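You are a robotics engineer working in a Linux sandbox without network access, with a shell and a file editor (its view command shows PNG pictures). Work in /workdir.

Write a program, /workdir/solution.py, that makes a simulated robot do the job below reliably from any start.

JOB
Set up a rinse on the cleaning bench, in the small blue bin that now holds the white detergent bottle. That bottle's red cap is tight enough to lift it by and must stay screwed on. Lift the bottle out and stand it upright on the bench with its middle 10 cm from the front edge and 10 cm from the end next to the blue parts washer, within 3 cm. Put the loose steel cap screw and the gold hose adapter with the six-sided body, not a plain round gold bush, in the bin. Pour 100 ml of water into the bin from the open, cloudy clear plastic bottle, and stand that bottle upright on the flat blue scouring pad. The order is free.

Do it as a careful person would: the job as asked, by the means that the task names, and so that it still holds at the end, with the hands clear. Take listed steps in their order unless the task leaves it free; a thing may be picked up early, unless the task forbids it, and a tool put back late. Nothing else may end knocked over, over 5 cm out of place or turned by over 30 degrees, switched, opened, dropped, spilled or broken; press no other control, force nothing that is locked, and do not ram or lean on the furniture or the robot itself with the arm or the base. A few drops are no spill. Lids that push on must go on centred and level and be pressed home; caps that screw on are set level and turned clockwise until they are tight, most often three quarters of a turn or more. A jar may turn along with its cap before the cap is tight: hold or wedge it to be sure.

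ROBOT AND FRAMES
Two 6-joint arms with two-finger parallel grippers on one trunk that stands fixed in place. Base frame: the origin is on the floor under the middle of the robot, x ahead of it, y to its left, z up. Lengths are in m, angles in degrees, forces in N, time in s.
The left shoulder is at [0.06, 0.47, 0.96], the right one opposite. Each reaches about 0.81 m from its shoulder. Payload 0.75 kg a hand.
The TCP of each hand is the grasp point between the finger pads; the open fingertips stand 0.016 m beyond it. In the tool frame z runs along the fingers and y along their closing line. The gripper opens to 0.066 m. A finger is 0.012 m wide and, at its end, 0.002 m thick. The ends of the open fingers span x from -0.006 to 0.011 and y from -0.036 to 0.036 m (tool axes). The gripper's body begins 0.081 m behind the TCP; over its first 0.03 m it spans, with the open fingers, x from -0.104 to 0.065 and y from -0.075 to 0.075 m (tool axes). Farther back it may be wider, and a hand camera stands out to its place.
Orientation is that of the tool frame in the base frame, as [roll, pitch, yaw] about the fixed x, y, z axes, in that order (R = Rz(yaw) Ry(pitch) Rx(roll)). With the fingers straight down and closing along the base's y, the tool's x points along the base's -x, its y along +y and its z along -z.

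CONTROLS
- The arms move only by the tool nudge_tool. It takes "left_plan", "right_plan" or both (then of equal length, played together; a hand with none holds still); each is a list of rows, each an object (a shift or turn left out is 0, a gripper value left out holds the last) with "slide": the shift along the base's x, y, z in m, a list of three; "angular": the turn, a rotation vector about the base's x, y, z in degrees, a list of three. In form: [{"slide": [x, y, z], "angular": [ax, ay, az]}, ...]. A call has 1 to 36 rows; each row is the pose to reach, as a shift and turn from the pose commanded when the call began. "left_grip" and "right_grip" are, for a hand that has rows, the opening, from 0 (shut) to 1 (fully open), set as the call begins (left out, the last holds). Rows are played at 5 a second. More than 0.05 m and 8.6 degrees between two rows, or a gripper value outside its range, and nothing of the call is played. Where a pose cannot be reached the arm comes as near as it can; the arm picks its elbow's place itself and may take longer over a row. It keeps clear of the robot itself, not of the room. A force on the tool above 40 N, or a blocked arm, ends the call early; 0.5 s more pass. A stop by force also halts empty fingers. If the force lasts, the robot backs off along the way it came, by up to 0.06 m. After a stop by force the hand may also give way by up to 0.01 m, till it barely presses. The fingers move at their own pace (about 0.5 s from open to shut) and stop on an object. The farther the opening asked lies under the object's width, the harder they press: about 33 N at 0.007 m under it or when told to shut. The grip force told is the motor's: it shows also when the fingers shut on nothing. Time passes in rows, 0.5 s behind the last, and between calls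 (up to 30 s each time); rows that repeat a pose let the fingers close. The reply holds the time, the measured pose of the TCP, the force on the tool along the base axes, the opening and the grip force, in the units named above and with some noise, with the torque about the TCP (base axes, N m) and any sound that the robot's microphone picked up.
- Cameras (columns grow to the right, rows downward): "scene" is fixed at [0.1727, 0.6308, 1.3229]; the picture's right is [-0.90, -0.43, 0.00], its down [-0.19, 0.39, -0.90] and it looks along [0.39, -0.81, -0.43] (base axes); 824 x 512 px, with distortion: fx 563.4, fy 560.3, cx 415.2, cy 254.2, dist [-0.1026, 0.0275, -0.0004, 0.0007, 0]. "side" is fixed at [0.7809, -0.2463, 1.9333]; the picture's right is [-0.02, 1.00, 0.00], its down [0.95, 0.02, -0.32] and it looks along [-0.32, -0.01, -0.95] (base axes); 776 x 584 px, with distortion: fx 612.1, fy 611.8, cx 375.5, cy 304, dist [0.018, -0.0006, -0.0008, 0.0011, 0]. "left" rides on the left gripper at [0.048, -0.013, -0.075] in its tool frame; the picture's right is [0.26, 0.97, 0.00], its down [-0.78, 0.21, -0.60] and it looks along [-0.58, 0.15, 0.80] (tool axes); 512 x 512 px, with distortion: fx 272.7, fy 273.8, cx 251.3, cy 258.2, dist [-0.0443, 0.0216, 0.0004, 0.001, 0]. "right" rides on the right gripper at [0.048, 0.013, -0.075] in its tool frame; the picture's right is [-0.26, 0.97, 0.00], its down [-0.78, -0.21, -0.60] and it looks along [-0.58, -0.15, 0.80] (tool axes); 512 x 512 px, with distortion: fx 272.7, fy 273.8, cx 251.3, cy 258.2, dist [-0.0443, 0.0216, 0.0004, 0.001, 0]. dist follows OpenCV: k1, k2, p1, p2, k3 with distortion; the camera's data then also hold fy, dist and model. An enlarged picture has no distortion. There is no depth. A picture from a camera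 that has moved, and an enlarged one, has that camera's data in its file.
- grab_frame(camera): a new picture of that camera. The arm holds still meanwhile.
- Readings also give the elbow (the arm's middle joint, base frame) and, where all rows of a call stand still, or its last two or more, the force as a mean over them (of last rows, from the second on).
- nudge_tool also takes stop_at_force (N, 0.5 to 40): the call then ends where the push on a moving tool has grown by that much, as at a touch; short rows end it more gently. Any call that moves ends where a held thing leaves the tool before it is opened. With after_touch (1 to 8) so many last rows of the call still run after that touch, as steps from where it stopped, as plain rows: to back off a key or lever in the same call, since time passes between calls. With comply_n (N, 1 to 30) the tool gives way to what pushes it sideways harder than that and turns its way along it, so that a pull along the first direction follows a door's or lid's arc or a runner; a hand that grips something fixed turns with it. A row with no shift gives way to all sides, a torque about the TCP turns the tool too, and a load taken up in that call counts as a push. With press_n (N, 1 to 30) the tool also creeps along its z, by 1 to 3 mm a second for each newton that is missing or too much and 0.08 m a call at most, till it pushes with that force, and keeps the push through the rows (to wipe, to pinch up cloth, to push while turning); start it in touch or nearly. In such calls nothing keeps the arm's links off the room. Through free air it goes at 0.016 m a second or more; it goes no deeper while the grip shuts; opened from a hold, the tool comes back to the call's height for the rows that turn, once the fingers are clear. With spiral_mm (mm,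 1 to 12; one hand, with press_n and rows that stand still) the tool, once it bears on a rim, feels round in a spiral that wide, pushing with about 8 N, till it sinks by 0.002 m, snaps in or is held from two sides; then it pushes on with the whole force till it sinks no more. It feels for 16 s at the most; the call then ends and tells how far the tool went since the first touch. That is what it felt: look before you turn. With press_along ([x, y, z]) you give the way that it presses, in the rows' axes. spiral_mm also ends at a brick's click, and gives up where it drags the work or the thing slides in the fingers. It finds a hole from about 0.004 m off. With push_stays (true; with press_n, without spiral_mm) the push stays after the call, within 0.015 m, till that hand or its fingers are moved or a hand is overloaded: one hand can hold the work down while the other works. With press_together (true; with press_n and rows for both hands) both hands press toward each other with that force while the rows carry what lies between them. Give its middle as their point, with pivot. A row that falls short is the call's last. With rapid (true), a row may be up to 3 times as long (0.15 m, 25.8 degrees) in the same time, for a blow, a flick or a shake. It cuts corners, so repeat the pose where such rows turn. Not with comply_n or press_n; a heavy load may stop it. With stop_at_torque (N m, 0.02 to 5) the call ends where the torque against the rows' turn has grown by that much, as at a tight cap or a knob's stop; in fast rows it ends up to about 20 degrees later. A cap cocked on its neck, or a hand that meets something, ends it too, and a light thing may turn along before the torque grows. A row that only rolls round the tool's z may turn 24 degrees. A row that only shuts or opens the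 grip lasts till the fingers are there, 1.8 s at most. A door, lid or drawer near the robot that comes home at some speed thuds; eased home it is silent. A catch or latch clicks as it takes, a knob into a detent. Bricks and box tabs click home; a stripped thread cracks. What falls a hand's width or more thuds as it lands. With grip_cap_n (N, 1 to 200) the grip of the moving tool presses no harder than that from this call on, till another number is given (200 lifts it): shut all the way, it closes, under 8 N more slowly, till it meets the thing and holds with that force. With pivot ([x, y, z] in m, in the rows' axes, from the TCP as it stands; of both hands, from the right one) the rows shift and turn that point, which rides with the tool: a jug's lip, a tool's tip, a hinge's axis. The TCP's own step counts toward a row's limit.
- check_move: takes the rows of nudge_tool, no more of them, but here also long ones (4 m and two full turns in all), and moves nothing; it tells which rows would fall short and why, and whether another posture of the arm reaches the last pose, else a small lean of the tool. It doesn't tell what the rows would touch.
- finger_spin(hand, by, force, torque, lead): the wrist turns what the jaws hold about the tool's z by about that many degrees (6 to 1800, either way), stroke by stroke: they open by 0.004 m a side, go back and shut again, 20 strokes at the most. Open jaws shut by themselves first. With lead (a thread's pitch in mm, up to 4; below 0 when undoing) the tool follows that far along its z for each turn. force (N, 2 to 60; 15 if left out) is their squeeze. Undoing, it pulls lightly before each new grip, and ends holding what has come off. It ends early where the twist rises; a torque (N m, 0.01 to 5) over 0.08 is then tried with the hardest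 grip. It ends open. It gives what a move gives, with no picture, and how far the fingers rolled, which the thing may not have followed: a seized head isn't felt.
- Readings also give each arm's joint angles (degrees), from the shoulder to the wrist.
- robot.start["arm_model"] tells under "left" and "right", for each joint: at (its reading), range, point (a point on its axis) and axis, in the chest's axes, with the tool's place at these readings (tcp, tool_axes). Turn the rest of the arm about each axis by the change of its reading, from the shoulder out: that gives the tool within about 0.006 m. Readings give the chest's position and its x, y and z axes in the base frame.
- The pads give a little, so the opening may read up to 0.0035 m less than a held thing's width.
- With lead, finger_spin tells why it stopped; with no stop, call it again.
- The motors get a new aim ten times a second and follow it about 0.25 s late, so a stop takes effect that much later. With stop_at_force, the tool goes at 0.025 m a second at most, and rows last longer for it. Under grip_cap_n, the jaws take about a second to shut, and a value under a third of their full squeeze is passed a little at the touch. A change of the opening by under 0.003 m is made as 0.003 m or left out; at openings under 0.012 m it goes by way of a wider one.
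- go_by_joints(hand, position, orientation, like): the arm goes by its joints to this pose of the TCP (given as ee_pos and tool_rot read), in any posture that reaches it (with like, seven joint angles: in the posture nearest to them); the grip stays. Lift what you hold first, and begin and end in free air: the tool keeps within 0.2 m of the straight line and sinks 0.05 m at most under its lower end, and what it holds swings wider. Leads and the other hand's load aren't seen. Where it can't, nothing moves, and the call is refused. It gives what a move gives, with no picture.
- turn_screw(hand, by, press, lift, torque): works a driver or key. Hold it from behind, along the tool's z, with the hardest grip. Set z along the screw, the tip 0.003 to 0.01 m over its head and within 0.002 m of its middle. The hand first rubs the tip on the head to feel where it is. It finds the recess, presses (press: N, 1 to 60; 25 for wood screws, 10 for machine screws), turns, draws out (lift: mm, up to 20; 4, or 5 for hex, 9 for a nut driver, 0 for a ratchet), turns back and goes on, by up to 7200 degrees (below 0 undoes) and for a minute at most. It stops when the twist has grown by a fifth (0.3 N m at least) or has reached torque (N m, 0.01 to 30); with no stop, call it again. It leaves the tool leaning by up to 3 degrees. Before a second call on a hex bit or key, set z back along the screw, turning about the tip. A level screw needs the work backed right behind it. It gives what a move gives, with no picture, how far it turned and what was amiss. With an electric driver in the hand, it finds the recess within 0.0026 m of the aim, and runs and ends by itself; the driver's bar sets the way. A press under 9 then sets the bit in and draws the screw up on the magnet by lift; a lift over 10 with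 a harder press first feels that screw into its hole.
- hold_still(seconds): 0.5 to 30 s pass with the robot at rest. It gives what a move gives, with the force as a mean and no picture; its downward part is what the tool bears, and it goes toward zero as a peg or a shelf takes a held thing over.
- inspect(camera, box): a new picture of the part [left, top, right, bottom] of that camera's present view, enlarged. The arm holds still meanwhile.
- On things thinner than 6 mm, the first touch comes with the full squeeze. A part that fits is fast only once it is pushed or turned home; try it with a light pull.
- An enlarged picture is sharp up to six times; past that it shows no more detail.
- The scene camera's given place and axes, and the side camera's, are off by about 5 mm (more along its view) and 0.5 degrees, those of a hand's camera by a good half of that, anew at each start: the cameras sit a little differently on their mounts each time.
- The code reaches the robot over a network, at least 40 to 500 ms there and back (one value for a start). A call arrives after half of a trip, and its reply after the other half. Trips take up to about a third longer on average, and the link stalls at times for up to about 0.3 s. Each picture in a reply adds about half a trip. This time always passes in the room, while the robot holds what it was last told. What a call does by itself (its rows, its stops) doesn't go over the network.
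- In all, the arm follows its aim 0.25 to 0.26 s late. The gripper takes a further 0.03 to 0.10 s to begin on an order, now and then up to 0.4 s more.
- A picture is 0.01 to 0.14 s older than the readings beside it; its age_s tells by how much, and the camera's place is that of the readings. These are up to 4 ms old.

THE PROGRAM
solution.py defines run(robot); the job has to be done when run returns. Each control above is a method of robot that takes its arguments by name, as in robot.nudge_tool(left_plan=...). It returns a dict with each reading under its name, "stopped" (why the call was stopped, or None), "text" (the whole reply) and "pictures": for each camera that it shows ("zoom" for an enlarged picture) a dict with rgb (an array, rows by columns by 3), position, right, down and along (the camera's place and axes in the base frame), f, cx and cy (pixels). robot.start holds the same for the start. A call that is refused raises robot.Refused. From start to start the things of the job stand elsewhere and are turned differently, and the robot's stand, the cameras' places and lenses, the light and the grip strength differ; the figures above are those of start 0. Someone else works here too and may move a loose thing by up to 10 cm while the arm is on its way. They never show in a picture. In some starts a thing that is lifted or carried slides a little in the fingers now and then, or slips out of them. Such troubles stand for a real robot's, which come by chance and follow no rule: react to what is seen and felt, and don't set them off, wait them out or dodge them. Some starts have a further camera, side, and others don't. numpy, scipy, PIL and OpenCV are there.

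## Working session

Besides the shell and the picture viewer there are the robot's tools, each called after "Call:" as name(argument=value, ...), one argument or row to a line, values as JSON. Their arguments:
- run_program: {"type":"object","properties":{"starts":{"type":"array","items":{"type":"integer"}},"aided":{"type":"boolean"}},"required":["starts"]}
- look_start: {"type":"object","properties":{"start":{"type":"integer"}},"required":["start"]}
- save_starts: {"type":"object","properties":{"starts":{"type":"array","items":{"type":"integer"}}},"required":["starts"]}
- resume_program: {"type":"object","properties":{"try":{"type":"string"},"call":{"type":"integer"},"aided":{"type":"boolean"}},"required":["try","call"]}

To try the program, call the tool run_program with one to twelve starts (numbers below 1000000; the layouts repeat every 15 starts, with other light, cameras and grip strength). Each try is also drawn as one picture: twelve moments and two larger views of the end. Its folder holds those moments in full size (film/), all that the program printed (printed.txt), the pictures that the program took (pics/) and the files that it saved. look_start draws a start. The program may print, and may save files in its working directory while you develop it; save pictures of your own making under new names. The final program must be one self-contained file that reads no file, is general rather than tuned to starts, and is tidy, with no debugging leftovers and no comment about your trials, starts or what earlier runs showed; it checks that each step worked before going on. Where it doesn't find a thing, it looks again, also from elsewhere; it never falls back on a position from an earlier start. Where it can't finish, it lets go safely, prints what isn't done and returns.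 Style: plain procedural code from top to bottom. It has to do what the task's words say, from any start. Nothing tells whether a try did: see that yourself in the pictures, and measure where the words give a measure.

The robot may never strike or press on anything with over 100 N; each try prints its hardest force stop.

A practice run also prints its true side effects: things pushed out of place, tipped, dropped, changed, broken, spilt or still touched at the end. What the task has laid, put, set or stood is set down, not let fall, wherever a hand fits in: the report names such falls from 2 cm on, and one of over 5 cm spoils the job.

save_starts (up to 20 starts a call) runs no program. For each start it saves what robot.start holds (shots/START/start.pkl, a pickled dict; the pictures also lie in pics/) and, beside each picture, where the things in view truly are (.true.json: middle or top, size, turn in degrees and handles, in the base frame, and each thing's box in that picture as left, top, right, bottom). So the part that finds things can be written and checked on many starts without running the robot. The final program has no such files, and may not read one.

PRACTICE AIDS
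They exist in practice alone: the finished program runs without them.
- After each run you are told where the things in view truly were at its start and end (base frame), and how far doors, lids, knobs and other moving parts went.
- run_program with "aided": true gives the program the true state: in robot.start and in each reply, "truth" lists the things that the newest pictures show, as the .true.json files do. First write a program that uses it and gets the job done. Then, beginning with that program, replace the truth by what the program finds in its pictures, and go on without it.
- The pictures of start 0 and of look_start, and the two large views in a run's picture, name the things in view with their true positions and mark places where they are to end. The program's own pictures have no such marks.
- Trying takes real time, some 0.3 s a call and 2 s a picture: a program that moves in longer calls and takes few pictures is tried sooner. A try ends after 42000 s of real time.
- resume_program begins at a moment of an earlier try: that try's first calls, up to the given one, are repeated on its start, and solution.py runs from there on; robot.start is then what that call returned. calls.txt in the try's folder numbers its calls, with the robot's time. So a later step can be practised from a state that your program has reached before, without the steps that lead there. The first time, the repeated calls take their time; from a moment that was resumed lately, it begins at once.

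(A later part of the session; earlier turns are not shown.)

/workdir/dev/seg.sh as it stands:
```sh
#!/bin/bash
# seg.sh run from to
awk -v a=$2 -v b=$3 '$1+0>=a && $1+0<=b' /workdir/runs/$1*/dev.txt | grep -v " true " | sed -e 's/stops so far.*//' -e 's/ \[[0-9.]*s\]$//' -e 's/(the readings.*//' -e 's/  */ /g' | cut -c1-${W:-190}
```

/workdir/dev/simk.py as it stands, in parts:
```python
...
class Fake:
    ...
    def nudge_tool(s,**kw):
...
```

```bash
cd /workdir; cat > dev/exp3.py <<'EOF'
# grip experiment: repeat the recorded clasp, lift and carry with another force or place, and carry to and fro
import pickle, json, numpy as np
from scipy.spatial.transform import Rotation as Ro
CASES = {'028_start113': (145, [149, 150], [152]), '028_start110': (123, [127, 128], []), '028_start112': (121, [125, 126], [128]), '028_start115': (119, [123, 124], [126])}
def reverse(rows):
    end = rows[-1]; seq = rows[-2::-1] + [dict(slide=[0, 0, 0], angular=[0, 0, 0])]
    return [dict(slide=(np.array(r['slide']) - end['slide']).tolist(), angular=(Ro.from_rotvec(r['angular'], degrees=True) * Ro.from_rotvec(end['angular'], degrees=True).inv()).as_rotvec(degrees=True).tolist()) for r in seq]
def run(robot):
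    cfg = json.load(open('/workdir/dev/expcfg.json'))
    for name, (upto, lifts, travels) in CASES.items():
        C = pickle.load(open(f'/workdir/runs/{name}/calls.pkl', 'rb'))['calls']
        if np.linalg.norm(np.subtract(robot.start['right_ee_pos'], C[upto - 1][2]['right_ee_pos'])) < 0.003: break
    else: print('no case'); return
    print(name, cfg)
    still = [dict(slide=[0, 0, 0], angular=[0, 0, 0])] * 3
    def show(tag, r):
        g = robot.grab_frame(camera='right')
        t = [t for t in g.get('truth') or [] if t['name'] == 'catch bottle']
        p = np.array(r['right_ee_pos']); R = Ro.from_euler('xyz', r['right_tool_rot'], degrees=True).as_matrix()
        print(tag, 't%.1f' % r['clock'], p.round(4), 'w', r['right_width'], r['right_finger_force'], 'in hand', ((np.array(t[0]['centre']) - p) @ R * 1000).round(1) if t else None,
              'drop %.1f' % (1000 * (p[2] - t[0]['centre'][2])) if t else '', 'foot %.0f' % (1000 * t[0]['foot_top_z'][0] - 820) if t else '', r['stopped'] or '', flush=True)
        return r['right_width'] > 0.047
    r = robot.start
    if any(cfg['shift']):
        R = Ro.from_euler('xyz', r['right_tool_rot'], degrees=True).as_matrix(); f = R[:, 2] * [1, 1, 0]; f /= np.linalg.norm(f)
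        s = cfg['shift'][0] * f + [0, 0, cfg['shift'][1]]
        r = robot.nudge_tool(right_plan=[dict(slide=(s * k / 3).tolist()) for k in (1, 2, 3)])
    show('open', r)
    r = robot.nudge_tool(right_plan=still, right_grip=0.0, grip_cap_n=200)
    r = robot.nudge_tool(right_plan=still, right_grip=0.0, grip_cap_n=cfg['force'])
    show('shut', r)
    for n in lifts:
        if not show('lift', robot.nudge_tool(**C[n - 1][1])): return
    rows = C[travels[0] - 1][1]['right_plan'] if travels else [dict(slide=[0, -0.003 * k, 0.001 * k], angular=[0, 0, 0]) for k in range(1, 16)]
    for k in range(cfg['rounds']):
        if not show('forth', robot.nudge_tool(right_plan=rows)): return
        if not show('back', robot.nudge_tool(right_plan=reverse(rows))): return
EOF
echo '{"force": 200, "shift": [0, 0], "rounds": 3}' > dev/expcfg.json
cp solution.py old/solution_028_dev.py; cp dev/exp3.py solution.py; W=150 dev/seg.sh 028_start112 120 129; python - <<'EOF'
import pickle
for name,ns in {'028_start113':(145,149,150,152),'028_start110':(123,127,128),'028_start112':(121,125,126,128)}.items():
    C=pickle.load(open(f'/workdir/runs/{name}/calls.pkl','rb'))['calls']
    for n in ns: print(name,n,C[n-1][0],len(C[n-1][1].get('right_plan',[])),C[n-1][1].get('right_plan',[None])[-1])
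EOF
sed -n '145,147p' runs/028_start113/calls.txt | cut -c1-150
```

```text
120 r nudge 3 t255 W1172 [0.4031 0.058 0.9514] q [ 63 30 93 -116 22 -58] F [ -8. -12. 3.] w 0.0658 0.1 
121 r nudge 1 t256 W1174 [0.4063 0.0588 0.9495] q [ 63 31 92 -116 21 -59] F [ -8. -11. 3.] w 0.0658 0.2 
121 settle True err [-0.4 1.9 -0.2] [-0.1 0.2 0.2]
122 track right det(395,149,2|47|t0) bin(461,-77,1|180|t0) pad(559,86,-0|104|t0) ben(291,255,-2|-0|t0) wat(422,54,0|0|t0) sup [10, 7, 16, 16, 50] stra
122 settle True err [-0.3 2.1 -0.3] [-0.1 0.4 0.2]
123 r nudge 3 {'right_grip': 0.0, 'grip_cap_n': 200} t258 W1179 [0.4076 0.0607 0.9523] q [ 62 31 92 -117 21 -58] F [0. 1. 4.] w 0.0544 27.6 
124 r nudge 3 {'right_grip': 0.0, 'grip_cap_n': 10} t259 W1183 [0.4079 0.0612 0.9526] q [ 63 31 92 -117 21 -58] F [0. 0. 4.] w 0.0544 11.7 
125 r nudge 6 t261 W1188 [0.4064 0.0588 0.9776] q [ 63 28 90 -93 19 -83] F [ -0. 2. -10.] w 0.0544 11.1 
126 r nudge 4 t262 W1193 [0.4084 0.0628 1.0146] q [ 62 26 85 -75 19 -102] F [ 2. 2. -11.] w 0.0544 11.1 
127 track right det(395,149,2|47|t0) bin(461,-77,1|180|t0) ben(291,255,-2|0|t0) wat(418,58,62|41|t0) sup [20, 11, 11, 44] strain 6
127 best_pour (0.0, 0.12, 0)
127 route right room 0.017 via [[0.43, 0.01, 1.09], [0.45, -0.04, 1.05]]
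128 r nudge 24 t268 W1245 [0.4227 0.0346 1.0726] q [ 65 23 77 -63 39 -112] F [2. 0. 1.] w 0.031 0.0 stopped in row 7 (right hand): the held thing left
129 r hold_ 0 t269 W1251 [0.4225 0.0349 1.0725] q [ 65 23 77 -63 39 -112] F [ 0. -0. 0.] w 0.0076 0.0 
129 TROUBLE the right hand has lost its load
129 RAISED the right hand has lost its load
028_start113 145 nudge_tool 4 {'slide': [0.02561919061019413, 0.019571245732782398, -0.02309523111595646], 'angular': [0.09787884267107134, -0.44745097051921634, -0.16052957473127538]}
028_start113 149 nudge_tool 8 {'slide': [5.551115123125783e-17, 0.0, 0.06135241355063503], 'angular': [-1.345789049277566e-15, 5.506503789116861e-16, 2.4991339011075072e-15]}
028_start113 150 nudge_tool 6 {'slide': [5.551115123125783e-17, 0.0, 0.03768129928950503], 'angular': [-5.506503789116858e-16, -1.039626961820073e-15, 5.679688582571024e-15]}
028_start113 152 nudge_tool 24 {'slide': [0.021784611625297545, -0.09005928536029167, 0.03101953824939163], 'angular': [-2.0653782449356908, 0.5967602570448327, -30.576717369265804]}
028_start110 123 nudge_tool 3 {'slide': [0.028300605850013427, 0.016487624837288887, -0.022251064171431745], 'angular': [-0.03123915942797322, 0.36482125501884793, -0.161863546554297]}
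028_start110 127 nudge_tool 6 {'slide': [0.0, 0.0, 0.06099727523127241], 'angular': [3.251218219042012e-16, 4.700168484616788e-16, -6.963618332397843e-16]}
028_start110 128 nudge_tool 3 {'slide': [-5.551115123125783e-17, 0.0, 0.034032119572174224], 'angular': [8.049545217952775e-16, -3.962450108543104e-15, -1.9631702858795978e-17]}
028_start112 121 nudge_tool 1 {'slide': [0.0035938469978718524, 0.0, -0.001672743925940301], 'angular': [1.115228188741997e-15, -1.9103668591078753e-15, -1.4796946525389073e-15]}
028_start112 125 nudge_tool 6 {'slide': [0.0, 0.0, 0.061698960466878616], 'angular': [-1.2701878223556412e-15, -1.4353177071181127e-15, -5.1201592056253325e-15]}
028_start112 126 nudge_tool 4 {'slide': [0.0, 0.0, 0.036767274483249235], 'angular': [-9.50098303979523e-16, 1.5495963361364485e-16, 2.2116537638570192e-16]}
028_start112 128 nudge_tool 24 {'slide': [0.033151629478578803, -0.0881855241597925, 0.03452391999409943], 'angular': [-0.6576554932129077, 1.0771994761232468, -44.18508598767674]}
145 313.9 s nudge_tool
146 314.0 s grab_frame
147 316.0 s nudge_tool
```

Call:
resume_program(
  try="028_start112",
  call=121,
  aided=true,
)

```text
start 112: the program ran to its end; ended at 265 s after 10 calls; force stops 0; side effects: catch bottle was dropped, not set down; picture: runs/029_start112/film.png
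truly, at the start (base frame, m): detergent bottle middle [0.46, -0.08, 0.918], turned 90.0 degrees; cleaning bench top top [0.46, 0.05, 0.82], turned -90.0 degrees; hose adapter middle [0.32, 0.108, 0.839], turned 121.0 degrees; parts bin middle [0.46, -0.08, 0.85], turned 90.0 degrees; kit screw middle [0.311, -0.056, 0.829], turned 164.0 degrees; catch bottle middle [0.42, 0.05, 0.891], turned 90.0 degrees; scouring pad middle [0.556, 0.081, 0.825], turned -76.0 degrees; detergent bottle cap middle [0.46, -0.08, 1.021], turned 90.0 degrees; ultrasonic bath power switch middle [0.357, -0.25, 0.88], turned to -0.0 degrees (shut 0.0, open 90.0); ultrasonic bath time dial middle [0.357, -0.34, 0.88], turned to -0.0 degrees (shut 0.0, open 120.0); ultrasonic bath start button middle [0.359, -0.41, 0.868], slid to -0.0 (shut 0.0, open 0.004)
truly, at the end (base frame, m): detergent bottle middle [0.394, 0.144, 0.915], turned 98.0 degrees; cleaning bench top top [0.46, 0.05, 0.82], turned -90.0 degrees; hose adapter middle [0.485, -0.1, 0.842], turned 138.0 degrees; parts bin middle [0.46, -0.08, 0.85], turned 90.0 degrees; kit screw middle [0.445, -0.081, 0.832], turned 59.0 degrees; catch bottle middle [0.43, 0.023, 0.891], turned 89.0 degrees; scouring pad middle [0.556, 0.081, 0.825], turned -76.0 degrees; detergent bottle cap middle [0.394, 0.144, 1.018], turned 98.0 degrees; oily valve block middle [0.67, 0.026, 0.845], turned -95.0 degrees; ultrasonic bath power switch middle [0.357, -0.25, 0.88], turned to -0.0 degrees (shut 0.0, open 90.0); oily valve block middle [0.67, 0.136, 0.845], turned -94.0 degrees
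truly, parts that move: ultrasonic bath power switch turns from 0 (shut) to 90 (open) degrees: -0 at the start, -0 to -0 on the way, -0 at the end; ultrasonic bath time dial turns from 0 (shut) to 120 (open) degrees: -0 at the start, -0 to -0 on the way, -0 at the end; ultrasonic bath start button slides from 0 (shut) to 4 (open) mm: -0 at the start, -0 to -0 on the way, -0 at the end; cleaning bench clean rag drawer slides from 0 (shut) to 336 (open) mm: -0 at the start, -0 to -0 on the way, -0 at the end; parts washer water valve turns from 0 (shut) to 90 (open) degrees: -0 at the start, -0 to -0 on the way, -0 at the end
028_start112 {'force': 200, 'shift': [0, 0], 'rounds': 3}
open t256.0 [0.4064 0.0591 0.9496] w 0.0658 0.0 in hand [-53.8  11.8  25.8] drop 58.6 foot 0 
shut t259.0 [0.4073 0.0608 0.9523] w 0.0544 27.7 in hand [-57.   10.2  24.9] drop 61.3 foot 0 
lift t260.9 [0.4065 0.0589 0.977 ] w 0.0544 27.9 in hand [-56.9   9.2  27.1] drop 62.0 foot 23 
lift t262.4 [0.4086 0.0626 1.0146] w 0.0544 27.4 in hand [-57.6   8.2  26.7] drop 62.6 foot 60 
forth t264.9 [0.4221 0.0349 1.0702] w 0.0 19.2 in hand [-161.9   -3.5   78. ] drop 179.2 foot 0 stopped in row 7 (right hand): the held thing left the tool; the commanded pose is now the measured one
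```

Call:
resume_program(
  try="028_start113",
  call=145,
  aided=true,
)

```text
start 113: the program ran to its end; ended at 337 s after 14 calls; force stops 0; side effects: catch bottle tipped; spilled 130 ml or g; catch bottle was dropped, not set down; something was spilt; picture: runs/030_start113/film.png
truly, at the start (base frame, m): detergent bottle middle [0.53, -0.08, 0.918], turned 90.0 degrees; cleaning bench top top [0.46, 0.05, 0.82], turned -90.0 degrees; hose adapter middle [0.339, 0.021, 0.839], turned 4.0 degrees; parts bin middle [0.53, -0.08, 0.85], turned 90.0 degrees; kit screw middle [0.404, -0.021, 0.829], turned -54.0 degrees; catch bottle middle [0.49, 0.05, 0.891], turned 90.0 degrees; scouring pad middle [0.602, 0.192, 0.825], turned -98.0 degrees; drying oven door middle [0.48, -0.773, 1.09], turned to 0.0 degrees (shut 0.0, open 105.0); drying oven time dial middle [0.477, -0.72, 0.882], turned to -0.0 degrees (shut 0.0, open 120.0); drying oven power switch middle [0.477, -0.62, 0.882], turned to -0.0 degrees (shut 0.0, open 90.0); drying oven start button middle [0.479, -0.855, 0.868], slid to -0.0 (shut 0.0, open 0.004); detergent bottle cap middle [0.53, -0.08, 1.021], turned 90.0 degrees; ultrasonic bath time dial middle [0.357, -0.34, 0.88], turned to -0.0 degrees (shut 0.0, open 120.0); ultrasonic bath power switch middle [0.357, -0.25, 0.88], turned to -0.0 degrees (shut 0.0, open 90.0)
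truly, at the end (base frame, m): detergent bottle middle [0.39, 0.15, 0.915], turned 109.0 degrees; cleaning bench top top [0.46, 0.05, 0.82], turned -90.0 degrees; hose adapter middle [0.567, -0.084, 0.842], turned 11.0 degrees; parts bin middle [0.53, -0.08, 0.85], turned 90.0 degrees; kit screw middle [0.525, -0.071, 0.832], turned 44.0 degrees; catch bottle middle [0.49, 0.117, 0.86], turned 4.0 degrees; scouring pad middle [0.614, 0.22, 0.825], turned -110.0 degrees; detergent bottle cap middle [0.39, 0.15, 1.018], turned 109.0 degrees; oily valve block middle [0.74, 0.026, 0.845], turned -95.0 degrees; ultrasonic bath power switch middle [0.357, -0.25, 0.88], turned to -0.0 degrees (shut 0.0, open 90.0); oily valve block middle [0.741, 0.136, 0.845], turned -94.0 degrees; ultrasonic bath time dial middle [0.357, -0.34, 0.88], turned to -0.0 degrees (shut 0.0, open 120.0); oily bush middle [0.771, -0.291, 0.835], turned -93.0 degrees
truly, parts that move: drying oven door turns from 0 (shut) to 105 (open) degrees: 0 at the start, 0 to 0 on the way, 0 at the end; drying oven time dial turns from 0 (shut) to 120 (open) degrees: -0 at the start, -0 to -0 on the way, -0 at the end; drying oven power switch turns from 0 (shut) to 90 (open) degrees: -0 at the start, -0 to -0 on the way, -0 at the end; drying oven start button slides from 0 (shut) to 4 (open) mm: -0 at the start, -0 to -0 on the way, -0 at the end; ultrasonic bath time dial turns from 0 (shut) to 120 (open) degrees: -0 at the start, -0 to -0 on the way, -0 at the end; ultrasonic bath power switch turns from 0 (shut) to 90 (open) degrees: -0 at the start, -0 to -0 on the way, -0 at the end; cleaning bench clean rag drawer slides from 0 (shut) to 336 (open) mm: -0 at the start, -0 to -0 on the way, -0 at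 the end
028_start113 {'force': 200, 'shift': [0, 0], 'rounds': 3}
open t313.9 [0.4933 0.0463 0.9584] w 0.066 0.0 in hand [-63.   -6.6  23.5] drop 67.4 foot 0 
shut t316.6 [0.4944 0.047  0.9594] w 0.0544 32.8 in hand [-64.   -8.6  23.5] drop 68.4 foot 0 
lift t318.9 [0.4952 0.0496 0.9806] w 0.0544 33.2 in hand [-60.6  -8.7  24.3] drop 65.6 foot 22 
lift t321.0 [0.4963 0.0508 1.0187] w 0.0542 32.2 in hand [-63.6  -8.4  27.8] drop 69.7 foot 58 
forth t326.4 [ 0.5188 -0.0378  1.0638] w 0.0542 32.7 in hand [-67.   -5.7  30.5] drop 73.8 foot 95 
back t332.0 [0.4951 0.0506 1.0454] w 0.0542 32.2 in hand [-67.4  -8.5  33.8] drop 75.4 foot 75 
forth t337.3 [ 0.5171 -0.0267  1.0647] w 0.0 26.4 in hand [-176.9 -163.8   71. ] drop 204.7 foot -4 stopped in row 21 (right hand): the held thing left the tool; the commanded pose is now the measured one
```

```bash
cd /workdir; ls -lt runs | head -4
```

```text
total 200
drwxr-xr-x 4 agent agent 4096 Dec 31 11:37 030_start113
drwxr-xr-x 4 agent agent 4096 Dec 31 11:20 029_start112
drwxr-xr-x 4 agent agent 4096 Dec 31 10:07 028_start110
```

```bash
cd /workdir; cp old/solution_028_dev.py solution.py; ls runs/028_start110 | head -20; tail -5 runs/028_start110/printed.txt; W=200 dev/seg.sh 028_start110 132 190 | grep -vE " (r|l) (nudge|hold)|route" | head -60; grep -n "grab_frame" runs/028_start110/calls.txt | sed -n '40,62p' | tr '\n' ' '
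```

```text
calls.pkl
calls.txt
dev.txt
film
film.png
pics
printed.txt
solution.py
trouble: the water bottle is not to be found
trouble: the water bottle is not to be found
trouble: the water bottle is not to be found
Not done: pour 100 ml of water into the bin (the water bottle is not to be found).
Not done: stand the water bottle on the pad (the water bottle is not to be found).
133 lose LOST water bottle
133 attempt STEP ENDS the right hand has lost its load
149 track right det(395,155,1|50|t0) bin(499,-139,1|-1|t0) pad(546,151,-1|93|t0) sup [16, 29, 19] strain 3
149 track right det(395,155,1|50|t0) bin(499,-139,1|-1|t0) pad(546,152,-1|93|t0) ben(296,252,-2|-1|t0) sup [19, 36, 19, 13] strain 3
149 track right bin(499,-140,1|-1|t0) sup [42] strain 0
149 track right det(395,155,1|50|t0) bin(499,-140,1|-1|t0) sup [12, 26] strain 1
149 track left det(396,157,1|50|t0) bin(500,-140,1|-1|t0) pad(546,150,-1|93|t0) ben(296,252,-2|-1|t0) sup [40, 38, 24, 28] strain 13
149 track left det(396,157,1|50|t0) bin(500,-140,1|-1|t0) pad(547,150,-1|93|t0) ben(296,252,-2|-1|t0) sup [29, 37, 13, 30] strain 2
149 track left det(397,157,1|50|t0) bin(500,-140,1|-1|t0) pad(547,149,-1|93|t0) sup [15, 36, 10] strain 1
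149 search water bottle views 7 score 0.38 wat(664,-34,-0|0|t0)
149 search water bottle views 7 score 0.00 
150 track scene det(396,156,1|50|t0) bin(500,-141,1|-1|t0) pad(547,149,-1|93|t0) ben(296,251,-2|-1|t0) sup [42, 23, 43, 23] strain 6
166 track right det(396,156,1|50|t0) bin(500,-141,1|-1|t0) pad(547,149,-1|93|t0) ben(296,251,-2|-1|t0) sup [18, 22, 38, 26] strain 2
166 track right det(396,156,1|50|t0) bin(500,-141,1|-1|t0) pad(547,149,-1|93|t0) ben(296,251,-2|-1|t0) sup [45, 31, 34, 24] strain 2
166 track right det(396,156,1|50|t0) bin(500,-141,1|-1|t0) pad(547,149,-1|93|t0) ben(296,251,-2|-1|t0) sup [17, 31, 41, 20] strain 2
166 track right det(396,155,1|50|t0) bin(500,-141,1|-1|t0) pad(547,149,-1|93|t0) ben(295,251,-2|-1|t0) sup [25, 22, 31, 25] strain 1
166 track left det(396,156,1|50|t0) bin(500,-141,1|-1|t0) pad(547,149,-1|93|t0) ben(296,252,-2|-1|t0) sup [50, 17, 35, 30] strain 4
166 track left det(396,156,1|50|t0) pad(547,148,-1|93|t0) ben(296,252,-2|-1|t0) sup [48, 34, 22] strain 1
166 track left det(397,156,1|50|t0) bin(500,-141,1|-1|t0) pad(547,148,-1|93|t0) ben(296,252,-2|-1|t0) sup [28, 28, 37, 14] strain 1
166 search water bottle views 7 score 0.39 wat(554,-23,1|-0|t0)
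166 search water bottle views 7 score 0.00 
167 track scene det(396,156,1|50|t0) bin(501,-141,1|-1|t0) pad(547,149,-1|93|t0) ben(296,252,-2|-1|t0) sup [45, 25, 44, 23] strain 1
183 track right det(396,156,1|50|t0) bin(501,-141,1|-1|t0) ben(296,252,-2|-1|t0) sup [6, 29, 27] strain 1 MISSED ['pad']
183 track right det(396,155,1|50|t0) bin(500,-141,1|-1|t0) pad(547,149,-1|93|t0) ben(296,252,-2|-1|t0) sup [18, 39, 35, 24] strain 1
183 track right bin(500,-141,1|-1|t0) ben(296,252,-2|-1|t0) sup [38, 24] strain 0 MISSED ['pad']
183 track right bin(500,-142,1|-1|t0) ben(296,252,-2|-1|t0) sup [27, 28] strain 1 MISSED ['pad']
183 track left det(397,156,1|50|t0) bin(500,-142,1|-1|t0) pad(547,148,-1|93|t0) ben(296,251,-2|-1|t0) sup [51, 27, 32, 33] strain 1
183 track left det(397,156,1|50|t0) bin(500,-142,1|-1|t0) pad(547,148,-1|93|t0) ben(296,251,-2|-1|t0) sup [50, 29, 19, 15] strain 1
183 track left det(397,156,1|50|t0) bin(500,-141,1|-1|t0) pad(547,148,-1|93|t0) ben(296,251,-2|-1|t0) sup [26, 28, 28, 17] strain 2
183 search water bottle views 7 score 1.05 wat(530,19,0|-0|t0)
183 search water bottle views 7 score 0.00 
184 track scene det(396,156,1|50|t0) bin(500,-142,1|-1|t0) pad(547,148,-1|93|t0) ben(296,251,-2|-1|t0) sup [45, 20, 41, 23] strain 1 MISSED ['water bottle']
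184 best_grasp right water bottle at [0.53 0.02 0.82] room 0.024 z [ 0.87 0.33 -0.37] x [0.35 0.13 0.93]
184 best_grasp right water bottle at [0.53 0.02 0.82] room 0.024 z [ 0.87 0.33 -0.37] x [0.35 0.13 0.93]
187 track right pad(547,148,-1|93|t0) ben(296,251,-2|-1|t0) wat(530,18,0|0|t0) sup [14, 8, 38] strain -5
188 settle True err [-2.4 1.9 -1.2] [-0.4 0.1 0.5]
189 track right bin(500,-142,1|-1|t0) pad(547,148,-1|93|t0) ben(296,251,-2|-1|t0) sup [6, 8, 8] strain 0 MISSED ['water bottle']
189 lose LOST water bottle
189 TROUBLE the water bottle is not to be found
189 RAISED the water bottle is not to be found
190 attempt STEP ENDS the water bottle is not to be found
118:118 276.9 s grab_frame 120:120 279.6 s grab_frame 122:122 281.4 s grab_frame 124:124 283.2 s grab_frame 135:135 308.4 s grab_frame 137:137 311.2 s grab_frame 139:139 314.7 s grab_frame 141:141 317.6 s grab_frame 144:144 321.6 s grab_frame 146:146 323.8 s grab_frame 148:148 326.1 s grab_frame 150:150 333.5 s grab_frame 152:152 335.9 s grab_frame 154:154 338.1 s grab_frame 156:156 340.2 s grab_frame 158:158 342.6 s grab_frame 161:161 347.5 s grab_frame 163:163 349.6 s grab_frame 165:165 352.0 s grab_frame 167:167 358.8 s grab_frame 169:169 361.1 s grab_frame 171:171 363.5 s grab_frame 173:173 366.1 s grab_frame 
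```

```bash
cd /workdir; cat src/35_find.py
```

```text
# ------------------------------------------------------------------ finding things

# The evidence that a thing in full view gives at the least.
PROOF = {"detergent": 0.28, "water bottle": 0.13, "bin": 0.35, "pad": 0.48, "adapter": 0.3, "screw": 0.08, "bench": 0.2}


def grid(low, high, step):
    counts = np.maximum(np.ceil((np.array(high) - low) / step), 1).astype(int)
    axes = [a + (np.arange(n) + 0.5) * (b - a) / n for a, b, n in zip(low, high, counts)]
    return np.stack(np.meshgrid(*axes, indexing="ij"), -1).reshape(-1, len(axes))


def faces(view, point):
    return (point - view["position"]) @ view["axes"][:, 2] > 0.03 and np.abs(project(view, point) / view["size"] - 0.5).max() < 0.8


def evidence(world, view, kind):
    """How much the picture speaks for the thing where the map has it."""
    camera = furnished(corrected(world, view), others(world, kind))
    return float(rate(camera, world["things"][kind], np.zeros((1, 3)), 1.0)[0])


def stances(kind, toppled):
    """The ways in which a thing can rest, also toppled if so wished: its axes, and how high its foot is then."""
    period = SHAPES[kind]["period"]
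    found = [(yawed(yaw), 0.0) for yaw in np.arange(0, period or 1, 10 if period == 180 else 20)]
    if toppled and kind == "adapter":
        found += [(Rotation.from_euler("ZYZ", [yaw, 100, 30], degrees=True).as_matrix(), 0.015) for yaw in range(0, 360, 20)]
    return found


def search(world, views, kind, low, high, height):
    """Look for a thing that stands at a height within a rectangle. Returns the map with the best find, and the summed evidence."""
    apart = [thing for thing in others(world, kind) if "bench" not in (kind, thing["kind"]) and {kind, thing["kind"]} not in TOGETHER]
    cameras = [furnished(corrected(world, view), others(world, kind)) for view in views]
    tiles = grid(low, high, 0.09)
    half = tiles[0] - low
    trials = []
    for tile, (axes, rise) in itertools.product(tiles, stances(kind, toppled=len(views) > 1)):
        thing = dict(kind=kind, foot=np.r_[tile, height + rise], axes=axes)
        facing = [(view, blur_for(view, thing)) for view in cameras if kind == "bench" or faces(view, thing["foot"] + 0.02 * UP)]
        if not facing:
            continue
        step = np.mean([1.6 * blur * np.linalg.norm(thing["foot"] - view["position"]) / view["focal"][0] for view, blur in facing])
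        shifts = grid(np.r_[-half, 0], np.r_[half, 0], max(step, 0.0025))
        scores = sum(rate(view, thing, shifts, blur) for view, blur in facing)
        for other in apart:
            gap = np.linalg.norm((thing["foot"] + shifts - other["foot"])[:, :2], axis=1)
            scores[gap < SHAPES[kind]["radius"] + SHAPES[other["kind"]]["radius"]] = -1
        trials.append((scores.max(), thing["foot"] + shifts[scores.argmax()], thing["axes"]))
    finds, tried = [(world, 0.0)], []
    for _, foot, axes in sorted(trials, key=lambda trial: -trial[0]):
        if len(tried) < 5 and sum(np.linalg.norm(foot - earlier) < 0.012 for earlier in tried) < 2:
            tried.append(foot)
            trial, score = suppose(world, kind, foot, axes, [0.03, 0.0005, 0.1, 10 if SHAPES[kind]["period"] else 1]), 0.0
            for view in views:
                trial = fit(next_view(trial, view), view, list(trial["things"]), max(4 * blur_for(view, trial["things"][kind]), 6))
                score += evidence(trial, view, kind)
            finds.append((trial, score))
    return max(finds, key=lambda find: find[1])


def first_guesses(world, view):
    """Changes of the map that spread a large, ill-known thing over where it may appear, and their spacing in pixels."""
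    now, shown = corrected(world, view), []
    for thing in world["things"].values():
        points = outline(now, thing, 12)[0][:, 2]
        points = points[visible(now, thing, project(now, points)[None])[0]]
        if len(points) > 2 and thing["kind"] != "bench":
            middle = points.mean(0)
            slope = (project(now, middle + 1e-4 * np.eye(3)) - project(now, middle)).T / 1e-4 @ motion(now, thing, middle[None])[0]
            shown.append((len(points) * np.trace(slope @ world["spread"] @ slope.T), slope))
    if not shown:
        return [None], 8
    slope = max(shown, key=lambda item: item[0])[1]
    doubt = slope @ world["spread"] @ slope.T
    step = max(8.0, 0.8 * np.sqrt(np.linalg.eigvalsh(doubt)[-1]))
    offsets = step * np.array(list(itertools.product(range(-3, 4), repeat=2)))
    pulls = offsets @ np.linalg.inv(doubt)
    return pulls[(pulls * offsets).sum(1) < 7] @ slope @ world["spread"], step


def track(world, view, sure=()):
    """The map after a new picture, the things that it confirms, and those that it should show but does not."""
    world, kinds, missed = next_view(world, view), list(world["things"]), []
    starts, step = first_guesses(world, view)
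    while True:
        trial = max((fit(world, view, kinds, 1.2 * step, start) for start in starts), key=lambda trial: trial["merit"])
        seen = {kind: trial["things"][kind]["seen"] for kind in kinds}
        doubtful = [kind for kind in kinds if seen[kind] > 0 and kind not in sure and evidence(trial, view, kind) < PROOF[kind] * seen[kind]]
        if not doubtful:
            return trial, [kind for kind in kinds if trial["things"][kind]["support"] > 5], missed
        kinds = [kind for kind in kinds if kind not in doubtful]
        missed += [kind for kind in doubtful if seen[kind] > 0.4]


def fit_mount(world, view, tool, pictures):
    """Find how a hand's camera sits, from its open fingers; the brightest of several pictures shows them best."""
    view = dict(view, log=np.log(np.max(pictures, 0).astype(np.float32) + 12), blurs={}, free=np.full_like(view["free"], FAR),
                twists=view["twists"][6:], slots=view["slots"][6:])
    trial = fit(suppose(world, "fingers", *tool, [0, 0, 0, 0]), view, ["fingers"], 24)
    return forget(trial, "fingers") if trial["things"]["fingers"]["support"] > 10 else world


def zone(world, kind):
    """The rectangle in which a thing is looked for, and the height of its foot."""
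    things, height = world["things"], BENCH + BIN_FLOOR * (kind == "detergent")
    if kind == "bench":
        return np.array([0.2, 0.08]), np.array([0.44, 0.42]), height
    if kind == "bin" and "detergent" in things and len(things) == 1:
        return things["detergent"]["foot"][:2] - 0.045, things["detergent"]["foot"][:2] + 0.045, height
    if "bench" in things:
        depth = {"screw": 0.32, "adapter": 0.32, "water bottle": 0.37, "pad": 0.5}.get(kind, 0.43)
        return things["bench"]["foot"][:2] + [0.0, -0.47], things["bench"]["foot"][:2] + [depth, 0.0], height
    return np.array([0.26, -0.28]), np.array([0.8, 0.35]), height


def build_map(world, views, stowed):
    """Find the large coloured things picture by picture, which corrects the cameras, then the others in all at once."""
    for view in views:
        world = track(world, view)[0]
        for kind in ("detergent", "bin", "pad"):
            if kind not in world["things"]:
                trial, score = search(world, [view], kind, *zone(world, kind))
                world = trial if score > 0.5 else world
    for kind in ("bench", "detergent", "bin", "pad", "adapter", "water bottle", "screw"):
        if kind not in world["things"] and kind not in stowed:
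            trial, score = search(world, views, kind, *zone(world, kind))
            if kind == "water bottle" and "pad" in world["things"]:
                middle = world["things"]["pad"]["foot"]
                trial, score = max((trial, score), search(world, views, kind, middle[:2] - 0.04, middle[:2] + 0.04, BENCH + PAD_TOP),
                                   key=lambda find: find[1])
            world = trial if score > 0.9 else world
    return world
```

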